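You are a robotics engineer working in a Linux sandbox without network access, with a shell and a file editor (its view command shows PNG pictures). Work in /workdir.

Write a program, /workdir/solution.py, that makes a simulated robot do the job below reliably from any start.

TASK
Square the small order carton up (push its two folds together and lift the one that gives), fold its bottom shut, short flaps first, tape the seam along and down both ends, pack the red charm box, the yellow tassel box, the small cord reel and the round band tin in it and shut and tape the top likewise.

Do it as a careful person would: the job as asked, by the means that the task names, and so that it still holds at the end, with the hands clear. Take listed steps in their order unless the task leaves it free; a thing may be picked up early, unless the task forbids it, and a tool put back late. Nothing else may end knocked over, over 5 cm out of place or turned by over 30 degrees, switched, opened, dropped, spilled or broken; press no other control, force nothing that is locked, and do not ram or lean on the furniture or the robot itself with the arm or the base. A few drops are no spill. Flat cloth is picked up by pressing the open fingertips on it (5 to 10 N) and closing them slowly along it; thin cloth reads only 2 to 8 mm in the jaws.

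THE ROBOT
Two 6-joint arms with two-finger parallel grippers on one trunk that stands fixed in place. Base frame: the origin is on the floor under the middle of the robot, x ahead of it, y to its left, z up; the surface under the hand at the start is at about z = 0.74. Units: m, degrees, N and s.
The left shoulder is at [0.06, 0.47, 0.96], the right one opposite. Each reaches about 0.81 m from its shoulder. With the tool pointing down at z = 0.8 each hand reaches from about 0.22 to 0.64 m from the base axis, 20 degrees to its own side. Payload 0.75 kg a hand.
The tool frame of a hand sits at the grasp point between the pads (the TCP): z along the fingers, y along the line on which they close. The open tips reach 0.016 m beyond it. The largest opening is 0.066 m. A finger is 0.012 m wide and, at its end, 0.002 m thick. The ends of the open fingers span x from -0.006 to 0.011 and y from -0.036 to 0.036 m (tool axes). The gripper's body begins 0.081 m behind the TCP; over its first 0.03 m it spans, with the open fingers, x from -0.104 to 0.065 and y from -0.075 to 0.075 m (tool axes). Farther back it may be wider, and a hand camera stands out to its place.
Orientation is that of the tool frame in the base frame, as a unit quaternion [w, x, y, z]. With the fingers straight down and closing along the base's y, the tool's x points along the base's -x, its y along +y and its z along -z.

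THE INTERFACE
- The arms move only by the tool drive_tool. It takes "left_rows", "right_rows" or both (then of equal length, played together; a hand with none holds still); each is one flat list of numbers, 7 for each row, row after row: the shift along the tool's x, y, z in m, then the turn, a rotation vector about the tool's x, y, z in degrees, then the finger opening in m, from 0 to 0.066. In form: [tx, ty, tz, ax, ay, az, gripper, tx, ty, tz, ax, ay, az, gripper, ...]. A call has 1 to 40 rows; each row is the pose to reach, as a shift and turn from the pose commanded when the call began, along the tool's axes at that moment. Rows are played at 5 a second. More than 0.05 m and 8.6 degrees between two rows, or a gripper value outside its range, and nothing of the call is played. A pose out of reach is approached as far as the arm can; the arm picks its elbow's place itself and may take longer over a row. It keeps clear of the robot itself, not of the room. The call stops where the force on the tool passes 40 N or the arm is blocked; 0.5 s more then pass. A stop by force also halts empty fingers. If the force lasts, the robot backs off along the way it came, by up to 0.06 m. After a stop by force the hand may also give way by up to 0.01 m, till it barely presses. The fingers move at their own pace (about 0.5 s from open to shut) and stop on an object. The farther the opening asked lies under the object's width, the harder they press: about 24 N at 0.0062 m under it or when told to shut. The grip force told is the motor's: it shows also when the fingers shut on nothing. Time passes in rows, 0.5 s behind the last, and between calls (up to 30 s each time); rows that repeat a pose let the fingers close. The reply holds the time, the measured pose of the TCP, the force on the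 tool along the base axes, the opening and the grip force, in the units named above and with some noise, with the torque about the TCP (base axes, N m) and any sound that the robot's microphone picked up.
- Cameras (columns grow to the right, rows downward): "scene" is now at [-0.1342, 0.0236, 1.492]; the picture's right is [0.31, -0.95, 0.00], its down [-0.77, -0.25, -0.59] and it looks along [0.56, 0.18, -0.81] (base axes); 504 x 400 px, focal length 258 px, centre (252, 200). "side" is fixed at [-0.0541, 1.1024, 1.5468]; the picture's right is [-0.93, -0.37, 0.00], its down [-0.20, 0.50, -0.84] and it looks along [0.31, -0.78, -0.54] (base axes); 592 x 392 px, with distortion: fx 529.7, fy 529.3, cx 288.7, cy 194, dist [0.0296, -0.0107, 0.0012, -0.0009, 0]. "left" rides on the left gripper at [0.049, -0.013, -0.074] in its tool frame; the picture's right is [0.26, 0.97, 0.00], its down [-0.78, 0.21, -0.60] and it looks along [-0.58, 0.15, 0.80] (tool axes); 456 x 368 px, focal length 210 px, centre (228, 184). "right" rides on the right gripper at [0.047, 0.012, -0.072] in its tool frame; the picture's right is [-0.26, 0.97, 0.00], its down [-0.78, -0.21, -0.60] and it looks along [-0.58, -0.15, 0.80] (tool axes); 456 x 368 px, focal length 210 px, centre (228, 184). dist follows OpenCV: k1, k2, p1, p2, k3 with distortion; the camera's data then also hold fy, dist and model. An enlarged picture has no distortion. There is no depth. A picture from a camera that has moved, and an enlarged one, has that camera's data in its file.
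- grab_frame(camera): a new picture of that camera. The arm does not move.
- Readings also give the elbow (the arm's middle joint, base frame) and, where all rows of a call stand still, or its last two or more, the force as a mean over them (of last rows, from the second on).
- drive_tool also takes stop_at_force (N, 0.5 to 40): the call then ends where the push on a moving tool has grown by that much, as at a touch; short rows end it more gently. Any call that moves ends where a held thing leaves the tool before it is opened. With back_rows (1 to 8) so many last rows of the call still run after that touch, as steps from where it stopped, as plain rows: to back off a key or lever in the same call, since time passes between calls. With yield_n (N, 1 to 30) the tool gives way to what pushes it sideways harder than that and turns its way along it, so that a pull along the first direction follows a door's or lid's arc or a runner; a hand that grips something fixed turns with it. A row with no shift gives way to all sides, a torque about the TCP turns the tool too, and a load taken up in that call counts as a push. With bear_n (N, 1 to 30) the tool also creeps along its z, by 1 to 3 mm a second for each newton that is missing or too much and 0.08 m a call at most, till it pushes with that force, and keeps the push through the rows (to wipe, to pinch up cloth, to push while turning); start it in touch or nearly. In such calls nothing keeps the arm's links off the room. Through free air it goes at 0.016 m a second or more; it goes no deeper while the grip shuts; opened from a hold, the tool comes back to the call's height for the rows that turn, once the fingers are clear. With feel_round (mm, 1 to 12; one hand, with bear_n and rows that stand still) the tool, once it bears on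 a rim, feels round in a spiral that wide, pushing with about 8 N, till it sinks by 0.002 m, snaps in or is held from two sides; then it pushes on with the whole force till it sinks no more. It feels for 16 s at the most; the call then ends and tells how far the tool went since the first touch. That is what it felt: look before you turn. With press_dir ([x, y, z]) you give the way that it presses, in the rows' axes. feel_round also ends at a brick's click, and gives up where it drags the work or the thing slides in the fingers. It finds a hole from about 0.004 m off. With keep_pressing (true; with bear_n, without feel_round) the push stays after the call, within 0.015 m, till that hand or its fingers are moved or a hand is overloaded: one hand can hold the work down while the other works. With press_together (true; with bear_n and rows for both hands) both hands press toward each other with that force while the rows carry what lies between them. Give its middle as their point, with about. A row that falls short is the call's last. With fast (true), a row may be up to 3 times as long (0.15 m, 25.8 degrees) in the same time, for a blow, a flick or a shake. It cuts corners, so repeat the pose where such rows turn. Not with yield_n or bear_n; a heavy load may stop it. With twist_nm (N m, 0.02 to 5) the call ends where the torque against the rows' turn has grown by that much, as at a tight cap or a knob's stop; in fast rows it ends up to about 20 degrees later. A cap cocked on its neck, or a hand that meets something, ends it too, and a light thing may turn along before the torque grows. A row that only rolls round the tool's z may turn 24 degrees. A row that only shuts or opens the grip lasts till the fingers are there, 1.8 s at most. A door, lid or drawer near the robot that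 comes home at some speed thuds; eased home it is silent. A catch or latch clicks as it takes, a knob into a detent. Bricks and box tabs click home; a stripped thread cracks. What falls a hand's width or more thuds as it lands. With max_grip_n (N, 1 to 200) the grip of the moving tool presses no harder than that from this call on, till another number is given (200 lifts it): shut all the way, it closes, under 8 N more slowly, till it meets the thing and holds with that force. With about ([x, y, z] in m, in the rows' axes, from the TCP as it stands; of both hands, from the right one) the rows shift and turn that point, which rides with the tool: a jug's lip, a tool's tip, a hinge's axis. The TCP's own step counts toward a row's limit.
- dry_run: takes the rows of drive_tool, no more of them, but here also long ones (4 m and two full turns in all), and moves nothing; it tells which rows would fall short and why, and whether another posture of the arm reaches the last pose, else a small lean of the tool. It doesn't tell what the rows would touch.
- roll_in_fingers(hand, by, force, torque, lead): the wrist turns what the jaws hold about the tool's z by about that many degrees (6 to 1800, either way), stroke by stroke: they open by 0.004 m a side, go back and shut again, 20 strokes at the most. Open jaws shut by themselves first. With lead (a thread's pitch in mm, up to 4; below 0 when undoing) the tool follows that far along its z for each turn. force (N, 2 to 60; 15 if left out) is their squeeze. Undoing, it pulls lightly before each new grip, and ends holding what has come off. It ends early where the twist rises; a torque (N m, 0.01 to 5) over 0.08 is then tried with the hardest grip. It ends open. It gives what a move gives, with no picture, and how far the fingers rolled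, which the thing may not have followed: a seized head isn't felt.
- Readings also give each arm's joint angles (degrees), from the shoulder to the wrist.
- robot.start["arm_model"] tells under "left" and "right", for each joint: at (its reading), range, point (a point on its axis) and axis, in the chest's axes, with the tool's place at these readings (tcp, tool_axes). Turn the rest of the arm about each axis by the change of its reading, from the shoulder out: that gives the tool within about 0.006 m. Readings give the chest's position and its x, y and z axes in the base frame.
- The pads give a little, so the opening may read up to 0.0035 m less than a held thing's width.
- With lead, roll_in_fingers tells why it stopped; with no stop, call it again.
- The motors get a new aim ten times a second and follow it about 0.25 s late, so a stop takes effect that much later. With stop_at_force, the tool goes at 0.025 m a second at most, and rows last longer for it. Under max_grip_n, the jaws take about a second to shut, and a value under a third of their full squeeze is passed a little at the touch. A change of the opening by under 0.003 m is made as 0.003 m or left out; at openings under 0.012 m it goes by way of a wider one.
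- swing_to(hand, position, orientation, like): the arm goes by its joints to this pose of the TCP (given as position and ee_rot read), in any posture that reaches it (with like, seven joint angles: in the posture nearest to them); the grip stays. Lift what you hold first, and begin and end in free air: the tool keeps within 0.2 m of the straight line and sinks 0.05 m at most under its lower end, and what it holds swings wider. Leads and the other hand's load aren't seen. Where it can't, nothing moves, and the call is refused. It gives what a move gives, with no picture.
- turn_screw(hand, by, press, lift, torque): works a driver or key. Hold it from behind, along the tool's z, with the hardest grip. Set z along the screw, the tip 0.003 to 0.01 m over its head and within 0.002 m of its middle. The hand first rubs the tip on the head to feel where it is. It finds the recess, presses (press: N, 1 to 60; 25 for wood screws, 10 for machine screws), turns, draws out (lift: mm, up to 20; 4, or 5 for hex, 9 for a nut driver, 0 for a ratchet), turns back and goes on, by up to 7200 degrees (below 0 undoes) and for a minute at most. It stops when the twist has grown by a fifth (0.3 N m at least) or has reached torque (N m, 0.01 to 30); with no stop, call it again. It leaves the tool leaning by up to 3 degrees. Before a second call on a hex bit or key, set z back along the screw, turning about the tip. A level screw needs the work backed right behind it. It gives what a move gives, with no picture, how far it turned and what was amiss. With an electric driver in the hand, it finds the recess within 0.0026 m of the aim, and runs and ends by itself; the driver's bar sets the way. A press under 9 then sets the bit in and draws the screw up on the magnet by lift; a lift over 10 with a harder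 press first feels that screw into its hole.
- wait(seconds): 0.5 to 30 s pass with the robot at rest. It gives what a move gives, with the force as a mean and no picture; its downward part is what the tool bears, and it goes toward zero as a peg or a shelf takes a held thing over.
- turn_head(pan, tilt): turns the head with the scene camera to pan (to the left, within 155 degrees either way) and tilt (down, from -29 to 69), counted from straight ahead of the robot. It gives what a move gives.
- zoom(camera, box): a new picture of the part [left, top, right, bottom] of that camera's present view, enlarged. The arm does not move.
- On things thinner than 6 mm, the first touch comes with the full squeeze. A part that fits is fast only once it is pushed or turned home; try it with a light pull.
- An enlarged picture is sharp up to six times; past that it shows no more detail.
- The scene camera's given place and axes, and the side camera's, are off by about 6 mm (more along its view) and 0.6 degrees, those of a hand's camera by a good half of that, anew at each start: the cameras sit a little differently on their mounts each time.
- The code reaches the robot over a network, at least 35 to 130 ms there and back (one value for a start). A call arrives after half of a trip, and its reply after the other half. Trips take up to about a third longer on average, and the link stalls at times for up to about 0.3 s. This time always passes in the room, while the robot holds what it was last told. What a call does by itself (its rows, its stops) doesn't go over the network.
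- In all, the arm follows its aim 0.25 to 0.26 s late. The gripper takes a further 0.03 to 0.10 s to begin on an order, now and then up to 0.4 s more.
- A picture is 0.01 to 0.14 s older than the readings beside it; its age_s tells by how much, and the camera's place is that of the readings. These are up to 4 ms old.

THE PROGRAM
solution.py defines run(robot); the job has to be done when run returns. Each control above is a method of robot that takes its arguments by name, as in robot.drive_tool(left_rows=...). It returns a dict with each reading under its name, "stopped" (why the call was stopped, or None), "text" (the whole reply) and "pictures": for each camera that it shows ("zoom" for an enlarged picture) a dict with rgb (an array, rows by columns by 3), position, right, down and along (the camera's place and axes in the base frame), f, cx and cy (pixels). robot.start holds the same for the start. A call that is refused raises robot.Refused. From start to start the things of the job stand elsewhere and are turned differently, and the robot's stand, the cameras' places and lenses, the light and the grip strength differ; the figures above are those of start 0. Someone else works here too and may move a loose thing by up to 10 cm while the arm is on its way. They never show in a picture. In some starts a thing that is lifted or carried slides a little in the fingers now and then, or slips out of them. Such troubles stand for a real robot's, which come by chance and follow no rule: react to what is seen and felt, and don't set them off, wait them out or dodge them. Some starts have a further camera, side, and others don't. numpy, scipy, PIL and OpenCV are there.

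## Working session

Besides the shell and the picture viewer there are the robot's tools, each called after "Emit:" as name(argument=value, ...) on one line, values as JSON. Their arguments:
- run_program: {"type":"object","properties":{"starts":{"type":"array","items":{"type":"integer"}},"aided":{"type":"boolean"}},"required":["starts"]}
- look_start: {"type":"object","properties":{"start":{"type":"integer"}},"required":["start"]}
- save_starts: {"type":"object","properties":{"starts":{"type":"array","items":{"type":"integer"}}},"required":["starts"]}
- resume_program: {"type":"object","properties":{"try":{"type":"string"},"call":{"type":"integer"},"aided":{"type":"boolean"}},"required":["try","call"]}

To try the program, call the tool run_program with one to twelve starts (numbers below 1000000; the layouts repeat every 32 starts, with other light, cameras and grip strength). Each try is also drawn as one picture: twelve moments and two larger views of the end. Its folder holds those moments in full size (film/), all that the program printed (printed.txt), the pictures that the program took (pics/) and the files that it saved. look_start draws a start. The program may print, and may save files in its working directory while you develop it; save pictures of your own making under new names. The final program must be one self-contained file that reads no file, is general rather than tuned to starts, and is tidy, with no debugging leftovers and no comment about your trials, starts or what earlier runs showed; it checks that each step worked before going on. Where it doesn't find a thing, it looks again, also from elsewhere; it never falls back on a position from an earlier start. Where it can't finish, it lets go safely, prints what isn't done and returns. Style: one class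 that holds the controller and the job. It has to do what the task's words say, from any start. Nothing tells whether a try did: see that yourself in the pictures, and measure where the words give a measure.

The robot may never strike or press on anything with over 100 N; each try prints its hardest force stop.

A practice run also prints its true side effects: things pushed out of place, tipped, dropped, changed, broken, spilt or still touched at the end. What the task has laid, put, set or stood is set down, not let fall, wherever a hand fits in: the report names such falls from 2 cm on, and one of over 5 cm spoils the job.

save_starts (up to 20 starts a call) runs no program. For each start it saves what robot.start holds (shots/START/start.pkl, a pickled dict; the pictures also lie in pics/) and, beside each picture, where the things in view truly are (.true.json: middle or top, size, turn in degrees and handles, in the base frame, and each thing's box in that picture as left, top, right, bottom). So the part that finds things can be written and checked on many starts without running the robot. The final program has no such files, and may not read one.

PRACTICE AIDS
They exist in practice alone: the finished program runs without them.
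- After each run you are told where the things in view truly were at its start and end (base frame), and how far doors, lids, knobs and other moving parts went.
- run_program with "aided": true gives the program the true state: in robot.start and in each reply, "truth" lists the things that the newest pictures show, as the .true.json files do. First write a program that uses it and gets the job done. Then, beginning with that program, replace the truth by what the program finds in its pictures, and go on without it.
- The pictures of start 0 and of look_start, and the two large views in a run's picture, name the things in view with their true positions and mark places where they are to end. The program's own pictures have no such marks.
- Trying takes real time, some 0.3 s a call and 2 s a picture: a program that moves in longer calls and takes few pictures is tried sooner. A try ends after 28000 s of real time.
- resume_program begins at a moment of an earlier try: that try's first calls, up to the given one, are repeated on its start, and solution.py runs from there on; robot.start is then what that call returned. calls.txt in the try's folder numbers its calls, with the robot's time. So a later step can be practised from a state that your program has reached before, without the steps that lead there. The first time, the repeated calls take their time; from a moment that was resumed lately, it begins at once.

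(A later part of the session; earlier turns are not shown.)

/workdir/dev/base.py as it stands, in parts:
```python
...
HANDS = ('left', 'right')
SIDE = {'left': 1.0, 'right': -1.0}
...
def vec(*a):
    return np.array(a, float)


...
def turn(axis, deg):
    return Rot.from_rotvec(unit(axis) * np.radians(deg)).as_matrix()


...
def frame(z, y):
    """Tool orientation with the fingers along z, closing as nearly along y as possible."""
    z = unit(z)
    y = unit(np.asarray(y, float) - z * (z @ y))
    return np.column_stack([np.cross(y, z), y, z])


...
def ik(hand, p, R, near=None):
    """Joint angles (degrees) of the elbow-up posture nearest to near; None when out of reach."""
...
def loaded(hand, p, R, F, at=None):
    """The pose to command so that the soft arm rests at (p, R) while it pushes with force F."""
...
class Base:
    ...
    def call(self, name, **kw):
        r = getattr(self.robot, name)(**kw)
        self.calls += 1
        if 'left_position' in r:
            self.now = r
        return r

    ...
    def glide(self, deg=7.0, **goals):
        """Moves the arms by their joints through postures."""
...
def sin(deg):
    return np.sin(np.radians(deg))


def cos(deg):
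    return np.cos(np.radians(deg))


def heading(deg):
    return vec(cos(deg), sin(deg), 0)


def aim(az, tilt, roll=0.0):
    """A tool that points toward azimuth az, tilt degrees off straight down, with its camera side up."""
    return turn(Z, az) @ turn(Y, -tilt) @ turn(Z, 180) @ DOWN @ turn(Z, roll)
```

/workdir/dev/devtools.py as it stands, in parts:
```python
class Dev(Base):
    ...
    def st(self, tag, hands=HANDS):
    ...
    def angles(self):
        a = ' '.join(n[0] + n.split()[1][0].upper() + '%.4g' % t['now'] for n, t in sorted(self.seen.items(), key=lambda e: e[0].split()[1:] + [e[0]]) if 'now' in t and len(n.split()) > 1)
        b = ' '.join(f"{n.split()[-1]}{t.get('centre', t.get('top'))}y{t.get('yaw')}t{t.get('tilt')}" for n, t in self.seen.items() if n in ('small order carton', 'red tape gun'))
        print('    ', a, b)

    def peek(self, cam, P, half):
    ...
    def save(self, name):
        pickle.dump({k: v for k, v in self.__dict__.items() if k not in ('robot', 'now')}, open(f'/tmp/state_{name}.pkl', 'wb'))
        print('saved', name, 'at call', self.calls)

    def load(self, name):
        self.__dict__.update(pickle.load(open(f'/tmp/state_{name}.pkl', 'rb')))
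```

```bash
cd /workdir; cat dev/base.py; cat dev/devtools.py; cat mk.sh
```

```text
import numpy as np, json, time, os, pickle
from scipy.spatial.transform import Rotation as Rot
import cv2

HANDS = ('left', 'right')
SIDE = {'left': 1.0, 'right': -1.0}
TABLE = 0.74
OPEN = 0.066
X, Y, Z = np.eye(3)


def vec(*a):
    return np.array(a, float)


def unit(v):
    v = np.asarray(v, float)
    return v / np.linalg.norm(v)


def turn(axis, deg):
    return Rot.from_rotvec(unit(axis) * np.radians(deg)).as_matrix()


def rotvec(R):
    return np.degrees(Rot.from_matrix(R).as_rotvec())


def frame(z, y):
    """Tool orientation with the fingers along z, closing as nearly along y as possible."""
    z = unit(z)
    y = unit(np.asarray(y, float) - z * (z @ y))
    return np.column_stack([np.cross(y, z), y, z])


DOWN = frame(-Z, Y)


def ik(hand, p, R, near=None):
    """Joint angles (degrees) of the elbow-up posture nearest to near; None when out of reach."""
    w = p - 0.2 * R[:, 2] - vec(0.06, 0.47 * SIDE[hand], 0.96)
    az = np.degrees(np.arctan2(w[1], w[0]))
    r = np.hypot(w[0], w[1]); d = np.hypot(r, w[2]); a, b = 0.3058, 0.3
    if d >= a + b or d < 0.05:
        return None
    e = np.degrees(np.arccos((d * d - a * a - b * b) / (2 * a * b)))
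    up = np.degrees(np.arctan2(r, w[2]) - np.arccos((a * a + d * d - b * b) / (2 * a * d)))
    F = turn(Z, az) @ turn(Y, up + e)
    M = F.T @ R
    q5 = np.degrees(np.arccos(np.clip(M[2, 2], -1, 1)))
    q4 = np.degrees(np.arctan2(M[1, 2], M[0, 2]))
    q40 = 0.0 if near is None else near[3]
    half_turns = np.round((q40 - q4) / 180)
    q4, q5 = q4 + 180 * half_turns, q5 * (-1) ** half_turns
    N = (turn(Z, q4) @ turn(Y, q5)).T @ M
    q6 = np.degrees(np.arctan2(N[1, 0], N[0, 0]))
    if near is not None:
        q6 += 360 * np.round((near[5] - q6) / 360)
    return vec(az, up - 11.3, e + 11.3, q4, q5, q6)


def fk(hand, q):
    """The tool's position and orientation at these joint angles."""
    A = turn(Z, q[0]) @ turn(Y, q[1] + 11.3)
    F = A @ turn(Y, q[2] - 11.3)
    R = F @ turn(Z, q[3]) @ turn(Y, q[4]) @ turn(Z, q[5])
    return vec(0.06, 0.47 * SIDE[hand], 0.96) + 0.3058 * A[:, 2] + 0.3 * F[:, 2] + 0.2 * R[:, 2], R


STIFF = vec(78, 500, 450, 30, 80, 25)


def loaded(hand, p, R, F, at=None):
    """The pose to command so that the soft arm rests at (p, R) while it pushes with force F."""
    q = ik(hand, p, R)
    if q is None:
        return p, R
    at = p if at is None else at
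    local = R.T @ (at - p)
    p0, R0 = fk(hand, q)
    torque = []
    for d in np.eye(6):
        p1, R1 = fk(hand, q + 0.1 * d)
        torque.append((p1 + R1 @ local - p0 - R0 @ local) @ F / np.radians(0.1))
    return fk(hand, q + np.degrees(np.array(torque) / STIFF))


class Base:
    def __init__(self, robot):
        self.robot = robot
        self.now = robot.start
        self.calls = 0
        self.cmd = {h: self.pose(h) for h in HANDS}
        self.gap = {h: min(OPEN, max(0.0, self.now[h + '_finger_gap'])) for h in HANDS}

    def call(self, name, **kw):
        r = getattr(self.robot, name)(**kw)
        self.calls += 1
        if 'left_position' in r:
            self.now = r
        return r

    def pose(self, hand):
        w, x, y, z = self.now[hand + '_ee_rot']
        return np.array(self.now[hand + '_position'], float), Rot.from_quat([x, y, z, w]).as_matrix()

    def force(self, hand):
        return np.array(self.now[hand + '_force'], float)

    def play(self, tracks, **kw):
        """Plays rows given as absolute (position, orientation, opening); returns why it stopped."""
        n = max(len(t) for t in tracks.values())
        for i in range(0, n, 40):
            args, last = dict(kw), {}
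            for h, t in tracks.items():
                p0, R0 = self.cmd[h]
                rows = []
                for k in range(i, min(i + 40, n)):
                    p, R, g = last[h] = t[min(k, len(t) - 1)]
                    rows += [*(R0.T @ (p - p0)), *rotvec(R0.T @ R), min(OPEN, max(0.0, g))]
                args[h + '_rows'] = [round(float(v), 5) for v in rows]
            r = self.call('drive_tool', **args)
            for h, (p, R, g) in last.items():
                self.cmd[h], self.gap[h] = (p, R), g
                if r['stopped'] or h + ' hand out of reach' in r['text']:
                    self.cmd[h] = self.pose(h)
            if r['stopped']:
                return r['stopped']
        return None

    def go(self, step=0.035, deg=7.0, hold=0, left=None, right=None, **kw):
        """Moves through waypoints (position, orientation[, opening]); None keeps a part as it is."""
        ways = {h: ([w] if isinstance(w, tuple) else list(w)) for h, w in (('left', left), ('right', right)) if w is not None}
        at = {h: (*self.cmd[h], self.gap[h]) for h in ways}
        tracks = {h: [] for h in ways}
        for k in range(max(len(w) for w in ways.values())):
            to = {}
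            for h, w in ways.items():
                w = (*w[min(k, len(w) - 1)], None)[:3]
                to[h] = tuple(b if a is None else a for a, b in zip(w, at[h]))
            n = max(max(np.linalg.norm(to[h][0] - at[h][0]) / step,
                        np.linalg.norm(rotvec(at[h][1].T @ to[h][1])) / deg) for h in ways)
            n = max(1, int(np.ceil(n - 1e-6)))
            for h in ways:
                rv = np.radians(rotvec(at[h][1].T @ to[h][1]))
                for s in np.arange(1, n + 1) / n:
                    tracks[h].append((at[h][0] + s * (to[h][0] - at[h][0]),
                                      at[h][1] @ Rot.from_rotvec(s * rv).as_matrix(), to[h][2]))
            at = to
        for h in ways:
            tracks[h] += [tracks[h][-1]] * hold
        return self.play(tracks, **kw)

    def swing(self, hand, p, R, like=None):
        q = ik(hand, p, R) if like is None else like
        m = -SIDE[hand]
        x, y, z, w = Rot.from_matrix(R).as_quat()
        self.call('swing_to', hand=hand, position=[float(v) for v in p], orientation=[float(v) for v in (w, x, y, z)],
                  like=[float(v) for v in (m * q[0], q[1], 0, q[2], m * q[3], q[4], m * q[5])])
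        self.cmd[hand] = self.pose(hand) if self.now['stopped'] else (p, R)
        return self.now['stopped']

    def joints(self, hand):
        q, m = self.now[hand + '_joint angles'], -SIDE[hand]
        return vec(m * q[0], q[1], q[3], m * q[4], q[5], m * q[6])

    def glide(self, deg=7.0, **goals):
        """Moves the arms by their joints through postures."""
        tracks = {}
        for h, qs in goals.items():
            q0 = ik(h, *self.cmd[h], self.joints(h))
            tracks[h] = []
            for q1 in qs:
                n = 1
                while True:
                    way = [fk(h, q0 + (q1 - q0) * s) for s in np.arange(n + 1) / n]
                    if np.abs(q1 - q0).max() / n < 10 and all(np.linalg.norm(a[0] - b[0]) < 0.04 and np.linalg.norm(rotvec(a[1].T @ b[1])) < deg for a, b in zip(way, way[1:])):
                        break
                    n += 1
                tracks[h] += [(*w, self.gap[h]) for w in way[1:]]
                q0 = q1
        return self.play(tracks)

    def settle(self, targets, tol=0.0015, tries=3):
        """Corrects the commands till the measured poses meet the targets."""
        for _ in range(tries):
            moves = {}
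            for h, (p, R) in targets.items():
                q, S = self.pose(h)
                if np.linalg.norm(p - q) > tol or np.linalg.norm(rotvec(R @ S.T)) > 1.0:
                    moves[h] = (self.cmd[h][0] + p - q, R @ S.T @ self.cmd[h][1])
            if not moves:
                return
            self.go(**moves)

    def grab(self, cam):
        r = self.call('grab_frame', camera=cam)
        self.note(r)
        return r['pictures'][cam]

    def zoom(self, cam, box):
        r = self.call('zoom', camera=cam, box=[int(round(v)) for v in box])
        self.note(r)
        return r['pictures']['zoom']

    def note(self, r):
        pass


def project(pic, P):
    d = np.asarray(P, float) - pic['position']
    z = d @ pic['along']
    return np.stack([pic['cx'] + pic['f'] * (d @ pic['right']) / z, pic['cy'] + pic['f'] * (d @ pic['down']) / z], -1)


def sin(deg):
    return np.sin(np.radians(deg))


def cos(deg):
    return np.cos(np.radians(deg))


def heading(deg):
    return vec(cos(deg), sin(deg), 0)


def aim(az, tilt, roll=0.0):
    """A tool that points toward azimuth az, tilt degrees off straight down, with its camera side up."""
    return turn(Z, az) @ turn(Y, -tilt) @ turn(Z, 180) @ DOWN @ turn(Z, roll)

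class Dev(Base):
    def __init__(self, robot):
        super().__init__(robot)
        self.T = {}
        self.views = dict(robot.start.get('pictures') or {})
        self.note(robot.start)
        self.t0 = time.time()

    def call(self, name, **kw):
        r = super().call(name, **kw)
        for l in r['text'].split('\n'):
            if name in ('drive_tool', 'swing_to') and not r.get('stopped') and not any(l.startswith(k) for k in ('t:', 'left_', 'right_', 'chest', 'head', 'left joints', 'right joints', 'stops so far')): print('   TEXT', self.calls, l[:200])
        return r

    def note(self, r):
        self.seen = {t['name'].replace('small order carton ', ''): t for t in r.get('truth') or []}
        self.T.update(self.seen)

    def st(self, tag, hands=HANDS):
        with open('/workdir/dev/stiff.log', 'a') as f:
            for h in hands:
                q = ik(h, *self.cmd[h], self.joints(h))
                if q is not None and not self.now.get('stopped'):
                    f.write(json.dumps([h, q.tolist(), self.joints(h).tolist(), self.now[h + '_force'], self.now[h + '_moment']]) + '\n')
        s = f'[{self.calls}|{self.now["t"]:.0f}s] {tag}:'
        for h in hands:
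            p, R = self.pose(h)
            s += f' {h[0].upper()} {np.round(p,3).tolist()} e{np.round((p-self.cmd[h][0])*1000).astype(int).tolist()} r{np.round(rotvec(R@self.cmd[h][1].T)).astype(int).tolist()} F{np.round(self.force(h)).astype(int).tolist()} g{self.now[h+"_finger_gap"]*1000:.1f}'
        if self.now.get('stopped'): s += ' STOP ' + str(self.now['stopped'])[11:95]
        for l in self.now['text'].split('\n'):
            if 'sound' in l.lower() or 'heard' in l.lower(): s += ' ' + l
        print(s.replace(', ', ','))

    def angles(self):
        a = ' '.join(n[0] + n.split()[1][0].upper() + '%.4g' % t['now'] for n, t in sorted(self.seen.items(), key=lambda e: e[0].split()[1:] + [e[0]]) if 'now' in t and len(n.split()) > 1)
        b = ' '.join(f"{n.split()[-1]}{t.get('centre', t.get('top'))}y{t.get('yaw')}t{t.get('tilt')}" for n, t in self.seen.items() if n in ('small order carton', 'red tape gun'))
        print('    ', a, b)

    def peek(self, cam, P, half):
        if cam not in self.views: self.views[cam] = self.grab(cam)
        p = self.views[cam]
        u, v = project(p, P)
        h = half * p['f'] / ((np.asarray(P) - p['position']) @ p['along'])
        H, W = p['rgb'].shape[:2]
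        k = H / W
        h = min(h, W / 2)
        u = np.clip(u, h, W - h); v = np.clip(v, h * k, H - h * k)
        return self.zoom(cam, [u - h, v - h * k, u + h, v + h * k])

    def save(self, name):
        pickle.dump({k: v for k, v in self.__dict__.items() if k not in ('robot', 'now')}, open(f'/tmp/state_{name}.pkl', 'wb'))
        print('saved', name, 'at call', self.calls)

    def load(self, name):
        self.__dict__.update(pickle.load(open(f'/tmp/state_{name}.pkl', 'rb')))
#!/bin/bash
cd /workdir; cat dev/base.py dev/devtools.py "$@" > solution.py; python3 -m py_compile solution.py
```

```bash
cd /workdir; for f in e14 e15 e16 e17 e21 e22 e25; do echo "#### $f"; cat dev/$f.py; done
```

```text
#### e14

def sin(a): return np.sin(np.radians(a))
def cos(a): return np.cos(np.radians(a))
def run(robot):
    j = Dev(robot)
    j.call('turn_head', pan=3, tilt=50); j.views={}
    x0,yl,yr=.432,.255,-.155
    def look():
        j.peek('scene',[.4,.05,.87],.36); j.angles()
    def L(tip,t,F=np.zeros(3)):
        R=turn(X,-t)@frame(-Z,X)
        return (*loaded('left',tip-.016*R[:,2],R,F,tip),.05)
    def Rt(tip,psi,t,F=np.zeros(3)):
        R=turn(Z,psi)@turn(X,t)@DOWN
        return (*loaded('right',tip-.016*R[:,2]+R[:,1]*.033+Y*.008*sin(psi),R,F,tip),.066)
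    def tip(h): p,R=j.pose(h); return p+.016*R[:,2]-(.033*R[:,1] if h=='right' else 0)
    a={'left':vec(x0,yl+.018,.76),'right':vec(x0,yr-.012,.76)}
    j.go(left=L(a['left']+Z*.08,16),right=Rt(a['right']+Z*.08,-85,22))
    j.go(left=L(a['left'],16),right=Rt(a['right'],-85,22))
    for h in HANDS:
        j.go(step=.004,stop_at_force=3,**{h:(j.cmd[h][0]-Z*.04,None)})
        a[h][2]=tip(h)[2]
    a['left'][1]=yl+.006; a['right'][1]=yr
    j.go(step=.008,hold=1,left=L(a['left'],16,vec(0,-20,-3)),right=Rt(a['right'],-85,22,vec(0,20,-3))); j.st('in')
    a={h:vec(x0,tip(h)[1]+(.008 if h=='right' else 0),a[h][2]) for h in HANDS}; print(a)
    def shift(th): return vec(0,np.interp(th,[22,65],[0,-.115]),0)
    def push(th):
        d=unit(vec(0,.24+.17*cos(th),-.17*sin(th))); return d*min(20,3.4/(sin(th)*d[1]+cos(th)*d[2]))
    def both(th):
        tl=np.interp(th,[48,85],[16,46]); F=push(th)
        return (L(a['left']+shift(th)+Z*(.006*(sin(tl)-sin(16))+np.interp(th,[15,25],[0,.002])),tl,vec(0,-F[1],np.interp(th,[15,25],[-2,0]))),
                Rt(a['right']+shift(th)+vec(0,.17*(1-cos(th)),.17*sin(th)+np.interp(th,[40,85],[.002,-.018])),np.interp(th,[25,70],[-85,0]),np.interp(th,[60,85],[22,30]),F))
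    def arc(ths):
        w=[both(th) for th in ths]
        j.go(step=.012,hold=1,left=[k[0] for k in w],right=[k[1] for k in w]); j.st(str(ths[-1])); look()
    arc([6,12,17,22]); arc([30,40,50]); arc([60,70]); arc([78,85])
    j.save('a')
    R=j.cmd['right'][1]
    j.go(hold=7,right=(None,None),bear_n=8,press_dir=list(R.T@-Z),keep_pressing=True); j.st('pressed'); look()
    p=j.cmd['left'][0]
    j.go(step=.02,left=[(p+vec(0,.02,.015),None),(p+vec(0,.12,.2),None)]); j.st('left off'); look()
    j.save('b')
#### e15

def sin(a): return np.sin(np.radians(a))
def cos(a): return np.cos(np.radians(a))
def run(robot):
    j = Dev(robot); j.load('sq')
    def look():
        j.peek('scene',[.4,.05,.87],.36); j.angles()
    p,R=j.pose('right'); j.cmd['right']=(p+vec(0,.005,-.003),R)
    t0=p+.016*R[:,2]-.033*R[:,1]; rho=t0[2]-.742; print(t0,rho)
    def Rt(th,t,dz=0):
        R=turn(X,t)@DOWN
        tip=t0+vec(0,-rho*cos(th)+.005,rho*(sin(th)-1)+dz)
        return (tip-.016*R[:,2]+R[:,1]*.033,R)
    for ths in ([96,102,108,114],[122,130,140],[150,160]):
        j.go(step=.01,hold=1,right=[Rt(th,np.interp(th,[90,114,140],[30,30,35]),-.004) for th in ths]); j.st(str(ths[-1])); look()
    for ths in ([150,140,130,120],[110,100,90],[80,70,60,50]):
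        j.go(step=.01,hold=1,right=[Rt(th,35,.01) for th in ths]); j.st(str(ths[-1])); look()
    j.go(right=(j.cmd['right'][0]+vec(0,-.05,.05),None)); look()
    j.call('wait',seconds=20); look()
    j.save('c')
#### e16

def sin(a): return np.sin(np.radians(a))
def cos(a): return np.cos(np.radians(a))
def run(robot):
    j = Dev(robot); j.load('free')
    def look():
        j.peek('scene',[.4,.03,.9],.36); j.angles()
    def clamp(c,B,off,lean,F,out=0):
        n,u,w=B.T; r={}
        for h in HANDS:
            s=SIDE[h]; z=-s*u*cos(lean)+n*sin(lean); R=frame(z,np.cross(z,-n))
            tip=c+s*u*(.1235+out+.006*sin(lean))+off*w
            r[h]=(*loaded(h,tip-.016*z,R,-s*u*F,tip),.066 if h=="left" else 0.0)
        return r
    def go(ws,**kw): return j.go(**{h:[w[h] for w in ws] for h in HANDS},**kw)
    c=vec(.4505,.0535,.8285); B=turn(Z,1)
    go([clamp(c+Z*.1,B,.04,0,0,.05),clamp(c,B,.04,0,0,.02)]); j.st('pre')
    go([clamp(c,B,.04,0,8)],step=.008,hold=1); j.st('clamp')
    go([clamp(c+Z*.135,B,.04,0,10)],step=.02); j.st('lift')
    d=vec(.40,.0,.876)
    go([clamp(c+Z*.135+(d+Z*.08-c-Z*.135)*a/90,turn(Y,a),.04,np.interp(a,[75,90],[0,5]),10) for a in (15,30,45,60,75,90)]); j.st('rolled'); look()
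    B=turn(Y,90)
    go([clamp(d,B,.04,15,5)],step=.008,hold=1); j.st('down'); look()
    go([clamp(d,B,.04,15,0,.03)],step=.012); j.st('free'); look()
    j.save('up')
    zr=.9265
    cc=(np.array(j.T['left wall']['centre'])+j.T['right wall']['centre'])/2 if 0 else np.array(j.T['small order carton']['centre'])+turn(Z,j.T['small order carton']['yaw']+90)@X*.0865; Q=turn(Z,j.T['small order carton']['yaw']+90); print(cc)
    def short(phi,t,r=.05,out=0.003):
        w={}
        for h in HANDS:
            s=SIDE[h]; z=vec(0,-s*sin(t),-cos(t)); R=frame(z,np.cross(z,Z))
            tip=vec(cc[0],cc[1],zr)+Q@(vec(0,s*.12,0)+r*vec(0,-s*sin(phi),cos(phi))+out*vec(0,s*cos(phi),sin(phi)))
            w[h]=(tip-.016*z,R,0.0)
        return w
    go([short(0,65,out=.035)]); j.st('pre')
    go([short(p,np.interp(p,[0,110],[65,28])) for p in (0,15,30,45,60,75,90)],step=.012,hold=1); j.st('90'); look()
    go([short(p,np.interp(p,[0,110],[65,28])) for p in (100,110,120,130,140)],step=.008,hold=3); j.st('140'); look()
    go([short(110,28),short(70,28),short(50,28,.08)],step=.015); j.st('off'); look()
    j.call('wait',seconds=10); look()
    j.save('short')
#### e17

def sin(a): return np.sin(np.radians(a))
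def cos(a): return np.cos(np.radians(a))
def run(robot):
    j = Dev(robot); j.load('short30')
    def look():
        j.peek('scene',[.4,.0,.92],.3); j.angles()
    def go(ws,**kw): return j.go(**{h:[w[h] for w in ws] for h in HANDS},**kw)
    cc=vec(.397,-.002,.9265); Q=turn(Z,-1)
    def short(phi,t,r=.05,out=0.003):
        w={}
        for h in HANDS:
            s=SIDE[h]; z=vec(0,-s*sin(t),-cos(t)); R=frame(z,np.cross(z,Z))
            tip=cc+Q@(vec(0,s*.12,0)+r*vec(0,-s*sin(phi),cos(phi))+out*vec(0,s*cos(phi),sin(phi)))
            w[h]=(tip-.016*z,R,0.0)
        return w
    if MODE=='creep':
        for top,t in ((140,10),(155,1),(155,20)):
            go([short(p,np.interp(p,[110,155],[28,15])) for p in np.linspace(70,top,7)],step=.012,hold=2); j.st('in'); j.call('wait',seconds=t); look()
            go([short(110,28),short(70,28),short(50,28,.08)],step=.015); j.st('off'); look()
        return
    def long(phi,out=.005,r=.06):
        w={}
        for h in HANDS:
            s=SIDE[h]; z=vec(0,-s*sin(50),-cos(50)); R=frame(z,np.cross(z,Z))
            tip=cc+Q@(vec(s*.0865,s*.025,.0035)+r*vec(-s*sin(phi),0,cos(phi))+out*vec(s*cos(phi),0,sin(phi)))
            w[h]=(tip-.016*z,R,0.0)
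        return w
    up=lambda w,d:{h:(w[h][0]+d,)+w[h][1:] for h in w}
    go([up(short(50,28,.08),Z*.07),up(long(0,.03),Z*.07),long(0,.03)]); j.st('pre'); look()
    for ps in ((0,10,20),(30,45),(60,75,90)):
        go([long(p) for p in ps],step=.008,hold=1); j.st(str(ps)); look()
    j.save('long')
    go([long(70),long(45),long(25),up(long(20,.03),Z*.04)],step=.015); j.st('off'); look()
#### e21

def gunR(t, lean):
    u=-(Z*cos(lean)+t*sin(lean)); w=np.cross(Z,t); return np.column_stack([u,np.cross(w,u),w])
def run(robot):
    j = Dev(robot)
    cc=vec(.397,-.002,.9265); Q=turn(Z,-1)
    for h in HANDS:
        s=SIDE[h]; t=28; phi=50; z=vec(0,-s*sin(t),-cos(t)); R=frame(z,np.cross(z,Z))
        tip=cc+Q@(vec(0,s*.12,0)+.08*vec(0,-s*sin(phi),cos(phi))+.003*vec(0,s*cos(phi),sin(phi)))
        j.cmd[h]=(tip-.016*z,R)
    def look():
        j.peek('scene',[.4,-.03,.92],.3); j.angles()
    j.views={}
    def go(ws,**kw): return j.go(**{h:[w[h] for w in ws] for h in HANDS},**kw)
    def at(tip,R,g=0.0): return (tip-.016*R[:,2],R,g)
    def spin(c,yaw,f,out=0,dz=0):
        u=heading(yaw); n=heading(yaw-90)
        return {h:at(c+SIDE[h]*(.09*u+(.0915+out)*n)+Z*dz,aim(-SIDE[h]*90-22*(1-f),62)) for h in HANDS}
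    c0=vec(.397,-.002,.89); c1=vec(.41,-.07,.89)
    go([{h:(j.cmd[h][0]+vec(0,SIDE[h]*.1,.06),None) for h in HANDS},spin(c0,89,0,.03,.15),spin(c0,89,0,.025)]); j.st('pre')
    go([spin(c0+(c1-c0)*f,89+52*f,f*.65) for f in np.linspace(0,1,10)],step=.015,hold=1); j.st('turned')
    go([spin(c1,141,.65,.04)]); look()
    T=j.T['small order carton']; yaw=T['yaw']+180; cc=vec(*T['centre'][:2],.9265)+heading(yaw-90)*.0865; print(cc,yaw)
    n=heading(yaw-90); u=heading(yaw)
    def tip(h,phi,r,out,du=0.0):
        s=SIDE[h]; e=-s*n*sin(phi)+Z*cos(phi); m=s*n*cos(phi)+Z*sin(phi)
        return cc+s*n*.0865+Z*.0035+u*(.04+du)+e*r+m*out,m
    def tool(h,phi): return aim(-88,np.interp(phi,[0,90],[58,42]),180) if h=='left' else aim(80,np.interp(phi,[0,90],[62,45]))
    def push(h,phi,F=0,r=.062,out=.003,du=0.0):
        t,m=tip(h,phi,r,out,du); R=tool(h,phi)
        return (*loaded(h,t-.016*R[:,2],R,-m*F,t),0.0)
    def brace(h,F=0,out=.003): return push(h,0,F,-.012,out)
    def fix(**kw): j.go(**kw); j.settle({h:(w[-1] if isinstance(w,list) else w)[:2] for h,w in kw.items()},tries=1)
    q=ik('left',*push('left',0,out=.05)[:2],vec(-30,10,110,-70,40,0)); print(q,j.joints('left'))
    j.go(left=(j.cmd['left'][0]+vec(0,.05,.08),None)); j.glide(left=[q])
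    PH=(0,10,20,30,45,60,75,88)
    go([{'left':push('left',0,out=.02),'right':brace('right',out=.02)}]); j.st('pre')
    j.go(step=.012,hold=3,left=[push('left',p,6) for p in PH],right=[brace('right',6*cos(p)) for p in PH]); j.st('a'); look()
    j.go(left=[push('left',60),push('left',30,out=.02),brace('left',out=.02)],right=[brace('right',out=.02),push('right',0,out=.02)]); j.st('pre'); look()
    j.go(step=.012,hold=1,right=[push('right',p,6,du=-.02*p/88) for p in PH]+[push('right',90,10,du=-.02)],left=[brace('left',6*cos(p)) for p in PH]); j.st('b'); look()
    def both(phi,F=0,out=.003,roll=None):
        t,m=tip('left',phi,.06,out,.01); R=tool('left',phi)
        k=np.sign(R[:,1]@n); R=R@turn(Z,1*k*np.sign(R[2,0])*np.interp(phi,[30,90],[45,0]))
        p=t-.016*R[:,2]-k*.033*R[:,1]
        return (*loaded('left',p,R,-m*F,t),.066)
    w=both(30,out=.02); print('second finger dz',(w[1][:,1]*-np.sign(tool('left',30)[:,1]@n))[2])
    j.go(left=[brace('left',out=.03),push('left',0,out=.05),w]); j.st('pre'); look()
    j.go(step=.012,hold=1,left=[both(p,F) for p,F in ((40,0),(55,2),(70,4),(85,6),(90,10),(90,16))]); j.st('both'); look()
    j.cc,j.yaw=cc,yaw
    j.go(right=[(j.cmd['right'][0]+Z*.06-n*.03,None)]); j.st('right off'); look()
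    j.save('held')
    beta,tu,tz=22,-.070,.75
    t={'centre':[.461,-.338,.769],'yaw':5}
    G=turn(Z,t['yaw']); roll=vec(*t['centre'][:2],0)+G@vec(.0345,.009,0)
    R=G@frame(vec(sin(beta),0,-cos(beta)),-Y)
    p=roll+G@vec(tu,-.026,tz)-.016*R[:,2]
    q=ik('right',p+Z*.15,R,vec(20,0,120,0,30,-160)); print(q,j.joints('right'))
    j.gap['right']=.045
    j.glide(right=[ik('right',vec(.40,-.28,1.0),DOWN,vec(20,0,120,0,30,0)),q])
    j.settle({'right':(p+Z*.045,R)})
    j.go(step=.02,right=(j.cmd['right'][0]-Z*.045,None)); j.settle({'right':(p,R)},tries=2); j.st('at %d'%beta,['right'])
    j.go(right=(None,None,0.0),hold=3); j.st('shut',['right'])
    c=j.cmd['right'][0]
    j.go(step=.02,right=(c+Z*.15,None),hold=3); j.st('lift',['right'])
    j.peek('scene',[.46,-.34,.9],.2); t=j.T['red tape gun']; print('gun','red tape gun' in j.seen,t); j.grab('right')
    G=turn(Z,t['yaw'])@turn(Y,t['tilt']); roller=vec(*t['centre'])+G@vec(.1415,-.053,0)
    p,R=j.pose('right'); RG=G.T@R; GRIP=G.T@(p-roller); print('grip',GRIP,rotvec(RG@turn(Z,180)@DOWN.T))
    j.RG,j.GRIP=RG,GRIP
    j.save('picked')
    def gun(r,a): G=gunR(u,a); return (r+G@GRIP,G@RG)
    q=ik('right',*gun(cc-u*.18+Z*.03,0),vec(25,0,90,35,40,-40)); print(q, j.joints('right')); q0=j.joints('right')
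    q1=ik('right',vec(.42,-.33,1.13),R,q0); print(q1)
    j.glide(right=[q1,q]); j.st('swung',['right']); print(j.now['right_joint angles'])
    j.settle({'right':gun(cc-u*.17-Z*.055,0)}); j.st('ready'); look(); j.grab('right'); j.grab('left')
    j.peek('side',cc,.25)
    j.save('gun')
#### e22

def gunR(t, lean):
    u=-(Z*cos(lean)+t*sin(lean)); w=np.cross(Z,t); return np.column_stack([u,np.cross(w,u),w])
def run(robot):
    j = Dev(robot); j.load('gun')
    def look():
        j.peek('scene',[.4,-.07,.92],.25); j.angles()
    def where():
        T=j.T['small order carton']; yaw=T['yaw']+180
        return vec(*T['centre'][:2],.9265)+heading(yaw-90)*.0865,heading(yaw),heading(yaw-90),yaw
    cc,u,n,yaw=where()
    def gun(r,a): G=gunR(u,a); return (r+G@j.GRIP,G@j.RG)
    j.go(right=gun(cc-u*.17-Z*.055,0))
    p=j.cmd['left'][0]
    j.go(step=.015,left=[(p+Z*.05+n*.01,None),(p+Z*.11+n*.01,None)]); look()
    cc,u,n,yaw=where()
    def tent(phi,F=0,dz=0):
        R=aim(yaw+180,32,180); t=cc+u*.05+Z*(.0035+.064*cos(phi)+.002+dz)
        return (*loaded('left',t-.016*R[:,2],R,-Z*F,t),min(.066,2*(.0865-.064*sin(phi))))
    q=ik('left',*tent(50,dz=.06)[:2],vec(-65,15,90,30,40,-50)); print(q,j.joints('left'))
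    j.glide(left=[q]); j.settle({'left':tent(50,dz=.03)[:2]}); j.st('over'); look()
    j.go(step=.008,hold=1,left=[tent(p,F) for p,F in ((50,0),(60,3),(75,6),(90,10),(90,14))]); j.st('tent'); look()
    cc,u,n,yaw=where(); j.where=where()
    j.settle({'right':gun(cc-u*.15-Z*.055,0)}); j.st('ready',['right']); j.peek('side',cc-u*.12,.1); j.angles()
    j.save('tape')
    c=j.cmd['right'][0]
    for d in (.012,.024,.036):
        j.go(step=.006,hold=1,right=(c+u*d,None)); j.st('in',['right'])
    look()
    c=j.cmd['right'][0]
    for d in (.03,.06):
        j.go(step=.006,hold=1,right=(c+Z*d,None)); j.st('up',['right'])
    look()
    c=j.cmd['right'][0]
    j.go(step=.006,hold=1,right=[(c+Z*.015+u*.005,None),(c+Z*.005+u*.02,None),(c-Z*.005+u*.04,None)]); j.st('over',['right']); look()
    j.go(step=.006,hold=1,right=[(c-Z*.01+u*.08,None)]); j.st('along',['right']); look(); j.peek('side',cc-u*.08,.12)
    j.save('tape2')
#### e25

def gunR(t, lean):
    u=-(Z*cos(lean)+t*sin(lean)); w=np.cross(Z,t); return np.column_stack([u,np.cross(w,u),w])
def run(robot):
    j = Dev(robot); j.load('tape')
    cc,u,n,yaw=j.where
    def look():
        j.peek('scene',[.36,-.07,.92],.22); j.angles()
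    def gun(r,a,F=np.zeros(3)): G=gunR(u,a); return loaded('right',r+G@j.GRIP,G@j.RG,F,r)
    def rep(tag):
        p,R=j.pose('right'); G=R@j.RG.T; r=p-G@j.GRIP-cc; F=j.force('right'); M=vec(*j.now['right_moment'])
        print(j.calls,tag,'roller u%.3f n%.3f z%.3f lean %.1f  Fu%.1f Fn%.1f Fz%.1f Mn%.2f Mu%.2f gap%.1f'%(r@u,r@n,r[2],np.degrees(np.arcsin(-G[:,0]@u)),F@u,F@n,F[2],M@n,M@u,j.now['right_finger_gap']*1000),j.now['stopped'] or '')
    c=cc+n*.003
    j.go(right=gun(c-u*.145-Z*.075,-5)); rep('pre')
    j.go(step=.01,hold=1,right=[gun(c-u*.134-Z*.06,-5,u*8),gun(c-u*.134-Z*.0,-3,u*8),gun(c-u*.134+Z*.02,0,u*4),gun(c-u*.13+Z*.045,3)]); rep('air')
    c=cc+n*.008
    j.go(step=.01,hold=1,right=[gun(c-u*.11+Z*.04,3),gun(c-u*.105+Z*.015,0,-Z*10)]); rep('down')
    for k,F in enumerate((10,5)):
        j.go(step=.01,hold=1,right=[gun(c+u*(-.105+.04*(k+1))+Z*.015,0,-Z*F+u*2)]); rep(F)
    j.peek('side',cc-u*.08,.12); j.angles()
    p=j.cmd['left'][0]; R=aim(-88,45,180); t=cc+n*.075+Z*.003
    j.go(left=[(p+Z*.05+u*.02,None,0.0),(p+Z*.06+n*.1+u*.02,None)]); look()
    j.glide(left=[ik('left',t-.016*R[:,2]+Z*.03,R,vec(-55,15,90,-30,50,50))])
    j.go(step=.01,hold=1,left=loaded('left',t-.016*R[:,2],R,-Z*12,t)); j.st('hold',['left'])
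    j.go(step=.012,hold=1,right=[gun(c+u*x+Z*.015,a,-Z*8+u*2) for x,a in ((0,5),(.05,12),(.11,20))]); rep('top'); look()
    j.save('end')
    j.go(step=.01,hold=1,right=[gun(c+u*.135+Z*.02,30),gun(c+u*.145+Z*.01,58),gun(c+u*.14-Z*.008,60)]); rep('round'); look()
    j.go(step=.01,hold=1,right=[gun(c+u*.134-Z*.012,60,-u*8)]); rep('press')
    j.go(step=.01,hold=1,right=[gun(c+u*.134-Z*.055,60,-u*8)]); rep('down'); look()
    for a in (50,40,30,20):
        j.go(step=.01,hold=1,right=[gun(c+u*(.134+max(0,.0284*sin(69-a)-.012))-Z*.055,a,-u*8)]); rep('cut%d'%a)
        if 'heard: snap' in j.now['text']: break
    look()
    j.go(step=.01,hold=1,right=[gun(c+u*.18-Z*.055,a),gun(c+u*.18+Z*.05,a)]); rep('away'); look()
    j.save('cut')
```

```bash
cd /workdir; cat tools/*.sh; cat tools/rect.py; ls /tmp/state_* ; python3 -c "
import json
d=json.load(open('shots/0/pics/'+sorted(f for f in __import__('os').listdir('shots/0/pics') if f.endswith('scene.true.json'))[0]))
for t in d['things']: print(t)
"
```

```text
#!/bin/bash
# montage of the pictures taken in the last run: last.sh cols scale [first last]
cd /workdir; R=runs/$(ls runs | tail -1); F=$(ls $R/pics/*.png | grep -v /000_ | sed -n "${3:-1},${4:-\$}p"); python3 tools/mont.py view/a.png $1 $2 $F; echo $R
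#!/bin/bash
cd /workdir; R=runs/$(ls runs | tail -1); sed -n "${1:-1},${2:-\$}p" $R/printed.txt | sed 's/ gun\[.*//' | cut -c1-${3:-210}
#!/bin/bash
# montage of the last n pictures of the last run: tail.sh n cols scale
cd /workdir; R=runs/$(ls runs | tail -1); python3 tools/mont.py view/a.png $2 $3 $(ls $R/pics/*.png | grep -v /000_ | sort -t/ -k4 -n | tail -$1); echo $R
import json,numpy as np,cv2
from PIL import Image
def loadpic(f):
    p={k:(np.array(v) if isinstance(v,list) else v) for k,v in json.load(open(f.replace('.png','.json'))).items()}
    p['rgb']=np.array(Image.open(f).convert('RGB'));return p
def project(pic, P):
    d = np.asarray(P, float) - pic['position']; z = d @ pic['along']
    return np.stack([pic['cx'] + pic['f'] * (d @ pic['right']) / z, pic['cy'] + pic['f'] * (d @ pic['down']) / z], -1)
def rect(p,O,u,v,ur,vr,res,grid=0.02):
    U,V=np.meshgrid(np.arange(*ur,res),np.arange(vr[1],vr[0],-res))
    q=project(p,np.array(O)+U[...,None]*u+V[...,None]*v).astype(np.float32)-0.5
    im=cv2.remap(p['rgb'],q[...,0],q[...,1],cv2.INTER_CUBIC)
    g=im.copy()
    for a in np.arange(np.ceil(ur[0]/grid),ur[1]/grid)*grid:
        x=int((a-ur[0])/res);cv2.line(g,(x,0),(x,im.shape[0]),(0,255,0),1);cv2.putText(im,'%d'%round(a*1000),(x,10),0,.35,(255,255,0))
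    for a in np.arange(np.ceil(vr[0]/grid),vr[1]/grid)*grid:
        y=int((vr[1]-a)/res);cv2.line(g,(0,y),(im.shape[1],y),(0,255,0),1);cv2.putText(im,'%d'%round(a*1000),(0,y),0,.35,(255,255,0))
    return cv2.addWeighted(im,.8,g,.2,0)
/tmp/state_a.pkl
/tmp/state_b.pkl
/tmp/state_c.pkl
/tmp/state_cut.pkl
/tmp/state_end.pkl
/tmp/state_free.pkl
/tmp/state_gun.pkl
/tmp/state_held.pkl
/tmp/state_long.pkl
/tmp/state_mid.pkl
/tmp/state_picked.pkl
/tmp/state_short.pkl
/tmp/state_short30.pkl
/tmp/state_sq.pkl
/tmp/state_tape.pkl
/tmp/state_tape2.pkl
/tmp/state_tent.pkl
/tmp/state_up.pkl
{'name': 'small order carton', 'centre': [0.432, 0.135, 0.742], 'size': [0.24, 0.101, 0.004], 'yaw': -90.0, 'tilt': 0, 'foot_top_z': [0.74, 0.743]}
{'name': 'red charm box', 'centre': [0.384, 0.394, 0.758], 'size': [0.11, 0.052, 0.036], 'yaw': -149.0, 'tilt': 0, 'foot_top_z': [0.74, 0.776], 'box': [190, 165, 208, 196]}
{'name': 'small order carton inside', 'top': [0.387, 0.135, 0.828], 'size': [0.228, 0.158], 'yaw': -90.0}
{'name': 'yellow tassel box', 'centre': [0.562, 0.394, 0.756], 'size': [0.125, 0.045, 0.032], 'yaw': 148.0, 'tilt': 0, 'foot_top_z': [0.74, 0.772], 'box': [201, 137, 233, 161]}
{'name': 'small cord reel', 'centre': [0.285, -0.196, 0.759], 'size': [0.054, 0.054, 0.038], 'yaw': 19.0, 'tilt': 0, 'foot_top_z': [0.74, 0.778], 'box': [350, 239, 372, 260]}
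{'name': 'round band tin', 'centre': [0.524, -0.213, 0.755], 'size': [0.054, 0.054, 0.03], 'yaw': 101.0, 'tilt': 0, 'foot_top_z': [0.74, 0.77], 'box': [362, 184, 380, 200]}
{'name': 'small order carton left bottom flap', 'centre': [0.342, 0.17, 0.749], 'handles': [[0.307, 0.143, 0.75]], 'moves': 'turns', 'axis': [0.0, -1.0, 0.03], 'pivot': [0.385, 0.17, 0.749], 'now': 0.0, 'shut_open': [90.0, 0.0], 'box': [227, 191, 279, 222]}
{'name': 'small order carton left wall', 'centre': [0.432, 0.17, 0.749], 'moves': 'turns', 'axis': [-1.0, 0.0, 0.0], 'pivot': [0.432, 0.085, 0.75], 'now': 2.0, 'shut_open': [90.0, 0.0], 'box': [234, 173, 286, 202]}
{'name': 'small order carton front bottom flap', 'centre': [0.338, 0.135, 0.742], 'handles': [[0.303, 0.174, 0.742]], 'moves': 'turns', 'axis': [0.0, 1.0, 0.0], 'pivot': [0.381, 0.135, 0.742], 'now': 0.0, 'shut_open': [90.0, 0.0], 'box': [226, 204, 293, 230]}
{'name': 'small order carton back bottom flap', 'centre': [0.338, -0.035, 0.752], 'handles': [[0.303, -0.074, 0.752]], 'moves': 'turns', 'axis': [0.0, -1.0, 0.0], 'pivot': [0.381, -0.035, 0.752], 'now': 0.0, 'shut_open': [90.0, 0.0], 'box': [274, 203, 349, 243]}
{'name': 'small order carton left top flap', 'centre': [0.522, 0.17, 0.749], 'handles': [[0.557, 0.17, 0.749]], 'moves': 'turns', 'axis': [0.0, 1.0, -0.03], 'pivot': [0.479, 0.17, 0.749], 'now': 0.0, 'shut_open': [90.0, 0.0], 'box': [244, 157, 291, 182]}
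{'name': 'small order carton back wall', 'centre': [0.432, -0.035, 0.752], 'moves': 'turns', 'axis': [-1.0, 0.0, 0.0], 'pivot': [0.432, -0.155, 0.75], 'now': 178.0, 'shut_open': [90.0, 0.0], 'box': [279, 181, 353, 221]}
{'name': 'small order carton front top flap', 'centre': [0.526, 0.135, 0.742], 'handles': [[0.561, 0.135, 0.742]], 'moves': 'turns', 'axis': [0.0, -1.0, 0.0], 'pivot': [0.483, 0.135, 0.742], 'now': 0.0, 'shut_open': [90.0, 0.0]}
{'name': 'small order carton back top flap', 'centre': [0.526, -0.035, 0.752], 'handles': [[0.561, -0.035, 0.752]], 'moves': 'turns', 'axis': [0.0, 1.0, 0.0], 'pivot': [0.483, -0.035, 0.752], 'now': 0.0, 'shut_open': [90.0, 0.0], 'box': [288, 165, 354, 197]}
```

```bash
cd /workdir; cat > /tmp/k4.py <<'E'
exec(open('/workdir/dev/base.py').read())
np.set_printoptions(precision=0,suppress=True,linewidth=200)
def ikp(h,p,R):
    q=ik(h,p,R)
    if q is None: return None
    if q[4]<0: q=ik(h,p,R,vec(0,0,0,q[3]+180,0,0))
    q[3]=(q[3]+180)%360-180; q[5]=(q[5]+180)%360-180
    return q
for cc,yaw in ((vec(.41,-.07,.9265),141),(vec(.385,-.05,.84),141),(vec(.40,-.03,.84),90)):
  u=heading(yaw); n=heading(yaw-90)
  for h,azs in (('left',(-25,-39,-90)),('right',(90,100,115))):
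    s=SIDE[h]
    for az in azs:
      out=[]
      for phi,t,r in ((0,60,.055),(45,50,.05),(90,35,.045),(145,26,.035)):
        tip=cc+s*u*.12+r*(-s*u*sin(phi)+Z*cos(phi))
        z=aim(az,t)[:,2]; R=frame(z,np.cross(-s*u,Z)*-1)
        if R[2,0]<0: R=R@turn(Z,180)
        out.append(ikp(h,tip-.016*z,R))
      print(yaw,cc[2],h,az,*out)
E
python3 /tmp/k4.py
```

```text
141 0.9265 left -25 [-77.  14. 105.  75.  45.  85.] [-72.  21.  93.  56.  43. 107.] [-68.  27.  81.  31.  49. 133.] [-67.  28.  82.  22.  52. 140.]
141 0.9265 left -39 [-72.   9. 112.  84.  28.  79.] [-68.  16.  99.  52.  28. 112.] [-65.  24.  86.  23.  40. 140.] [-65.  26.  86.  15.  45. 146.]
141 0.9265 left -90 [ -47.   12.  109.  -80.   37. -110.] [ -49.   19.   95.  -55.   38. -140.] [ -52.   26.   83.  -30.   46. -171.] [-55.  27.  84. -20.  49. 178.]
141 0.9265 right 90 [17. 26. 86. 66. 65. 46.] [24. 24. 88. 55. 59. 49.] [29. 26. 83. 36. 58. 57.] [30. 31. 77. 26. 61. 61.]
141 0.9265 right 100 [16. 32. 76. 63. 76. 54.] [22. 29. 80. 53. 69. 54.] [28. 30. 77. 37. 66. 59.] [29. 34. 72. 27. 68. 62.]
141 0.9265 right 115 [17. 43. 56. 59. 93. 64.] [22. 38. 64. 50. 85. 62.] [28. 36. 66. 36. 79. 63.] [28. 40. 62. 27. 78. 64.]
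141 0.84 left -25 [-80.  21. 115.  91.  45.  60.] [-75.  25. 105.  73.  38.  83.] [-70.  30.  95.  43.  37. 116.] [-69.  31.  95.  30.  38. 127.]
141 0.84 left -39 [-75.  16. 123. 112.  33.  44.] [-70.  21. 111.  86.  23.  73.] [-67.  27. 100.  38.  26. 122.] [-66.  29.  99.  24.  30. 134.]
141 0.84 left -90 [ -48.   18.  121. -105.   37.  -79.] [ -49.   23.  108.  -79.   31. -112.] [ -53.   29.   97.  -42.   32. -156.] [ -56.   30.   98.  -27.   33. -173.]
141 0.84 right 90 [21. 32. 96. 75. 57. 31.] [27. 29. 97. 66. 48. 35.] [33. 32. 92. 44. 44. 49.] [33. 37. 86. 30. 47. 56.]
141 0.84 right 100 [20. 36. 86. 68. 67. 41.] [26. 33. 90. 60. 58. 42.] [32. 35. 87. 42. 53. 52.] [32. 39. 81. 30. 54. 57.]
141 0.84 right 115 [19. 45. 70. 60. 82. 52.] [25. 41. 76. 53. 73. 52.] [31. 40. 76. 39. 65. 57.] [32. 43. 73. 29. 64. 60.]
90 0.84 left -25 [-60.  18. 121. 112.  33.  92.] [-61.  23. 109.  81.  27. 128.] [-59.  28.  98.  40.  29. 175.] [ -55.   30.   97.   24.   32. -166.]
90 0.84 left -39 [-53.  15. 125. 147.  23.  56.] [-56.  20. 114. 100.  13. 107.] [ -55.   27.  101.   27.   20. -174.] [ -52.   29.  100.   13.   26. -155.]
90 0.84 left -90 [-30.  24. 110. -85.  49. -56.] [-36.  27. 102. -70.  41. -74.] [ -42.   31.   93.  -43.   39. -102.] [ -42.   33.   93.  -30.   41. -111.]
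90 0.84 right 90 [ 21.  20. 117.  82.  55.  52.] [ 29.  22. 110.  71.  45.  66.] [ 35.  25. 103.  47.  39.  91.] [ 36.  27. 103.  34.  39. 101.]
90 0.84 right 100 [ 20.  24. 109.  73.  63.  59.] [ 28.  26. 104.  64.  54.  72.] [34. 28. 98. 45. 48. 92.] [ 35.  29.  99.  34.  45. 101.]
90 0.84 right 115 [20. 31. 96. 63. 76. 68.] [27. 32. 92. 56. 68. 80.] [33. 33. 89. 41. 60. 96.] [ 34.  33.  93.  32.  55. 103.]
```

```bash
cd /workdir; cat >> dev/base.py <<'E'


def posture(hand, p, R):
    """The joint angles for this pose with the wrist bent the usual way; None when out of reach."""
    q = ik(hand, p, R)
    if q is not None:
        if q[4] < 0:
            q = ik(hand, p, R, vec(0, 0, 0, q[3] + 180, 0, 0))
        q[[3, 5]] = (q[[3, 5]] + 180) % 360 - 180
    return q
E
cat > dev/e26.py <<'E'

def run(robot):
    j = Dev(robot)
    cc=vec(.397,-.002,.9265); Q=turn(Z,-1)
    for h in HANDS:
        s=SIDE[h]; t=28; phi=50; z=vec(0,-s*sin(t),-cos(t)); R=frame(z,np.cross(z,Z))
        tip=cc+Q@(vec(0,s*.12,0)+.08*vec(0,-s*sin(phi),cos(phi))+.003*vec(0,s*cos(phi),sin(phi)))
        j.cmd[h]=(tip-.016*z,R)
    def look():
        j.peek('scene',[.4,-.03,.92],.3); j.angles()
    j.views={}
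    def go(ws,**kw): return j.go(**{h:[w[h] for w in ws] for h in HANDS},**kw)
    def at(tip,R,g=0.0): return (tip-.016*R[:,2],R,g)
    def where(near):
        T=j.T['small order carton']; yaw=T['yaw']+180
        return vec(*T['centre'][:2],.9265)+heading(yaw-90)*.0865,heading(yaw),heading(yaw-90),yaw
    def spin(c,yaw,f,out=0,dz=0):
        u=heading(yaw); n=heading(yaw-90)
        return {h:at(c+SIDE[h]*(.09*u+(.0915+out)*n)+Z*dz,aim(-SIDE[h]*90-22*(1-f),62)) for h in HANDS}
    c0=vec(.397,-.002,.89); c1=vec(.40,-.06,.89)
    go([{h:(j.cmd[h][0]+vec(0,SIDE[h]*.1,.06),None) for h in HANDS},spin(c0,89,0,.03,.15),spin(c0,89,0,.025)]); j.st('pre')
    go([spin(c0+(c1-c0)*f,89+52*f,f*.65) for f in np.linspace(0,1,10)],step=.015,hold=1); j.st('turned')
    go([spin(c1,141,.65,.04),spin(c1,141,.65,.05,.16)]); look()
    j.save('spun')
    def short(h,phi,out=.003,r=None):
        s=SIDE[h]; t=np.interp(phi,[0,90,145],[60,35,26]); r=r or np.interp(phi,[0,90,145],[.055,.045,.035])
        tip=cc+s*u*.12+r*(-s*u*sin(phi)+Z*cos(phi))+out*(s*u*cos(phi)+Z*sin(phi))
        z=aim(-30 if h=='left' else 100,t)[:,2]; R=frame(z,n)
        if R[2,0]<0: R=R@turn(Z,180)
        return at(tip,R)
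    def up(w,d): return (w[0]+d,)+w[1:]
    def tip(h,phi,r,out,du=0.0):
        s=SIDE[h]; e=-s*n*sin(phi)+Z*cos(phi); m=s*n*cos(phi)+Z*sin(phi)
        return cc+s*n*.0865+Z*.0035+u*(.04+du)+e*r+m*out,m
    def tool(h,phi): return aim(-88,np.interp(phi,[0,90],[58,42]),180) if h=='left' else aim(80,np.interp(phi,[0,90],[62,45]))
    def push(h,phi,F=0,r=.062,out=.003,du=0.0):
        t,m=tip(h,phi,r,out,du); R=tool(h,phi)
        return (*loaded(h,t-.016*R[:,2],R,-m*F,t),0.0)
    def brace(h,F=0,out=.003): return push(h,0,F,-.012,out)
    def travel(**w): j.glide(**{h:[posture(h,*x[:2]) for x in xs] for h,xs in w.items()})
    def ang(k): return [t['now'] for nme,t in sorted(j.T.items()) if nme.endswith('bottom flap') and nme.split()[0] in k]
    for want in (128,133,138):
        cc,u,n,yaw=where(0)
        travel(**{h:[up(short(h,65,.02),Z*.1)] for h in HANDS})
        go([{h:short(h,p) for h in HANDS} for p in (65,80,95,110,want-5)],step=.012,hold=2); look()
        c={h:want-5 for h in HANDS}
        for k in range(2):
            a={h:[t['now'] for nme,t in j.T.items() if nme in ('left bottom flap','right bottom flap') and ((vec(*t['centre'])-cc)@u)*SIDE[h]>0][0] for h in HANDS}
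            if max(abs(a[h]-want) for h in HANDS)<1.5: break
            c={h:c[h]+max(0,want-a[h]) for h in HANDS}
            go([{h:short(h,c[h]) for h in HANDS}],hold=2); look()
        j.call('wait',seconds=25 if want==128 else 8)
        for k in range(3 if want==128 else 1):
            if k: go([{h:short(h,p) for h in HANDS} for p in (80,95,110,c['left'])][:-1]+[{h:short(h,c[h]) for h in HANDS}],step=.012,hold=8); look()
            go([{h:short(h,p,o) for h in HANDS} for p,o in ((110,.003),(80,.003),(60,.02))],step=.015); print('rest'); look()
        go([{h:up(short(h,60,.02),Z*.12) for h in HANDS}])
        cc,u,n,yaw=where(0)
        travel(left=[up(brace('left',out=.04),Z*.13)],right=[up(push('right',0,out=.04),Z*.07)])
        go([{'left':brace('left',out=.02),'right':push('right',0,out=.02)}])
        PH=(0,10,20,30,40)
        j.go(step=.012,hold=3,right=[push('right',p,7) for p in PH],left=[brace('left',7*cos(p)) for p in PH]); j.st('push'); look()
        done=max(ang(('front','back')))>25
        go([{'left':brace('left',out=.03),'right':push('right',0,out=.02)}],step=.015); look()
        if done: break
        go([{'left':up(brace('left',out=.04),Z*.13),'right':up(push('right',0,out=.04),Z*.07)}])
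    j.save('jam')
E
./mk.sh dev/e26.py
```

```text
(no output)
```

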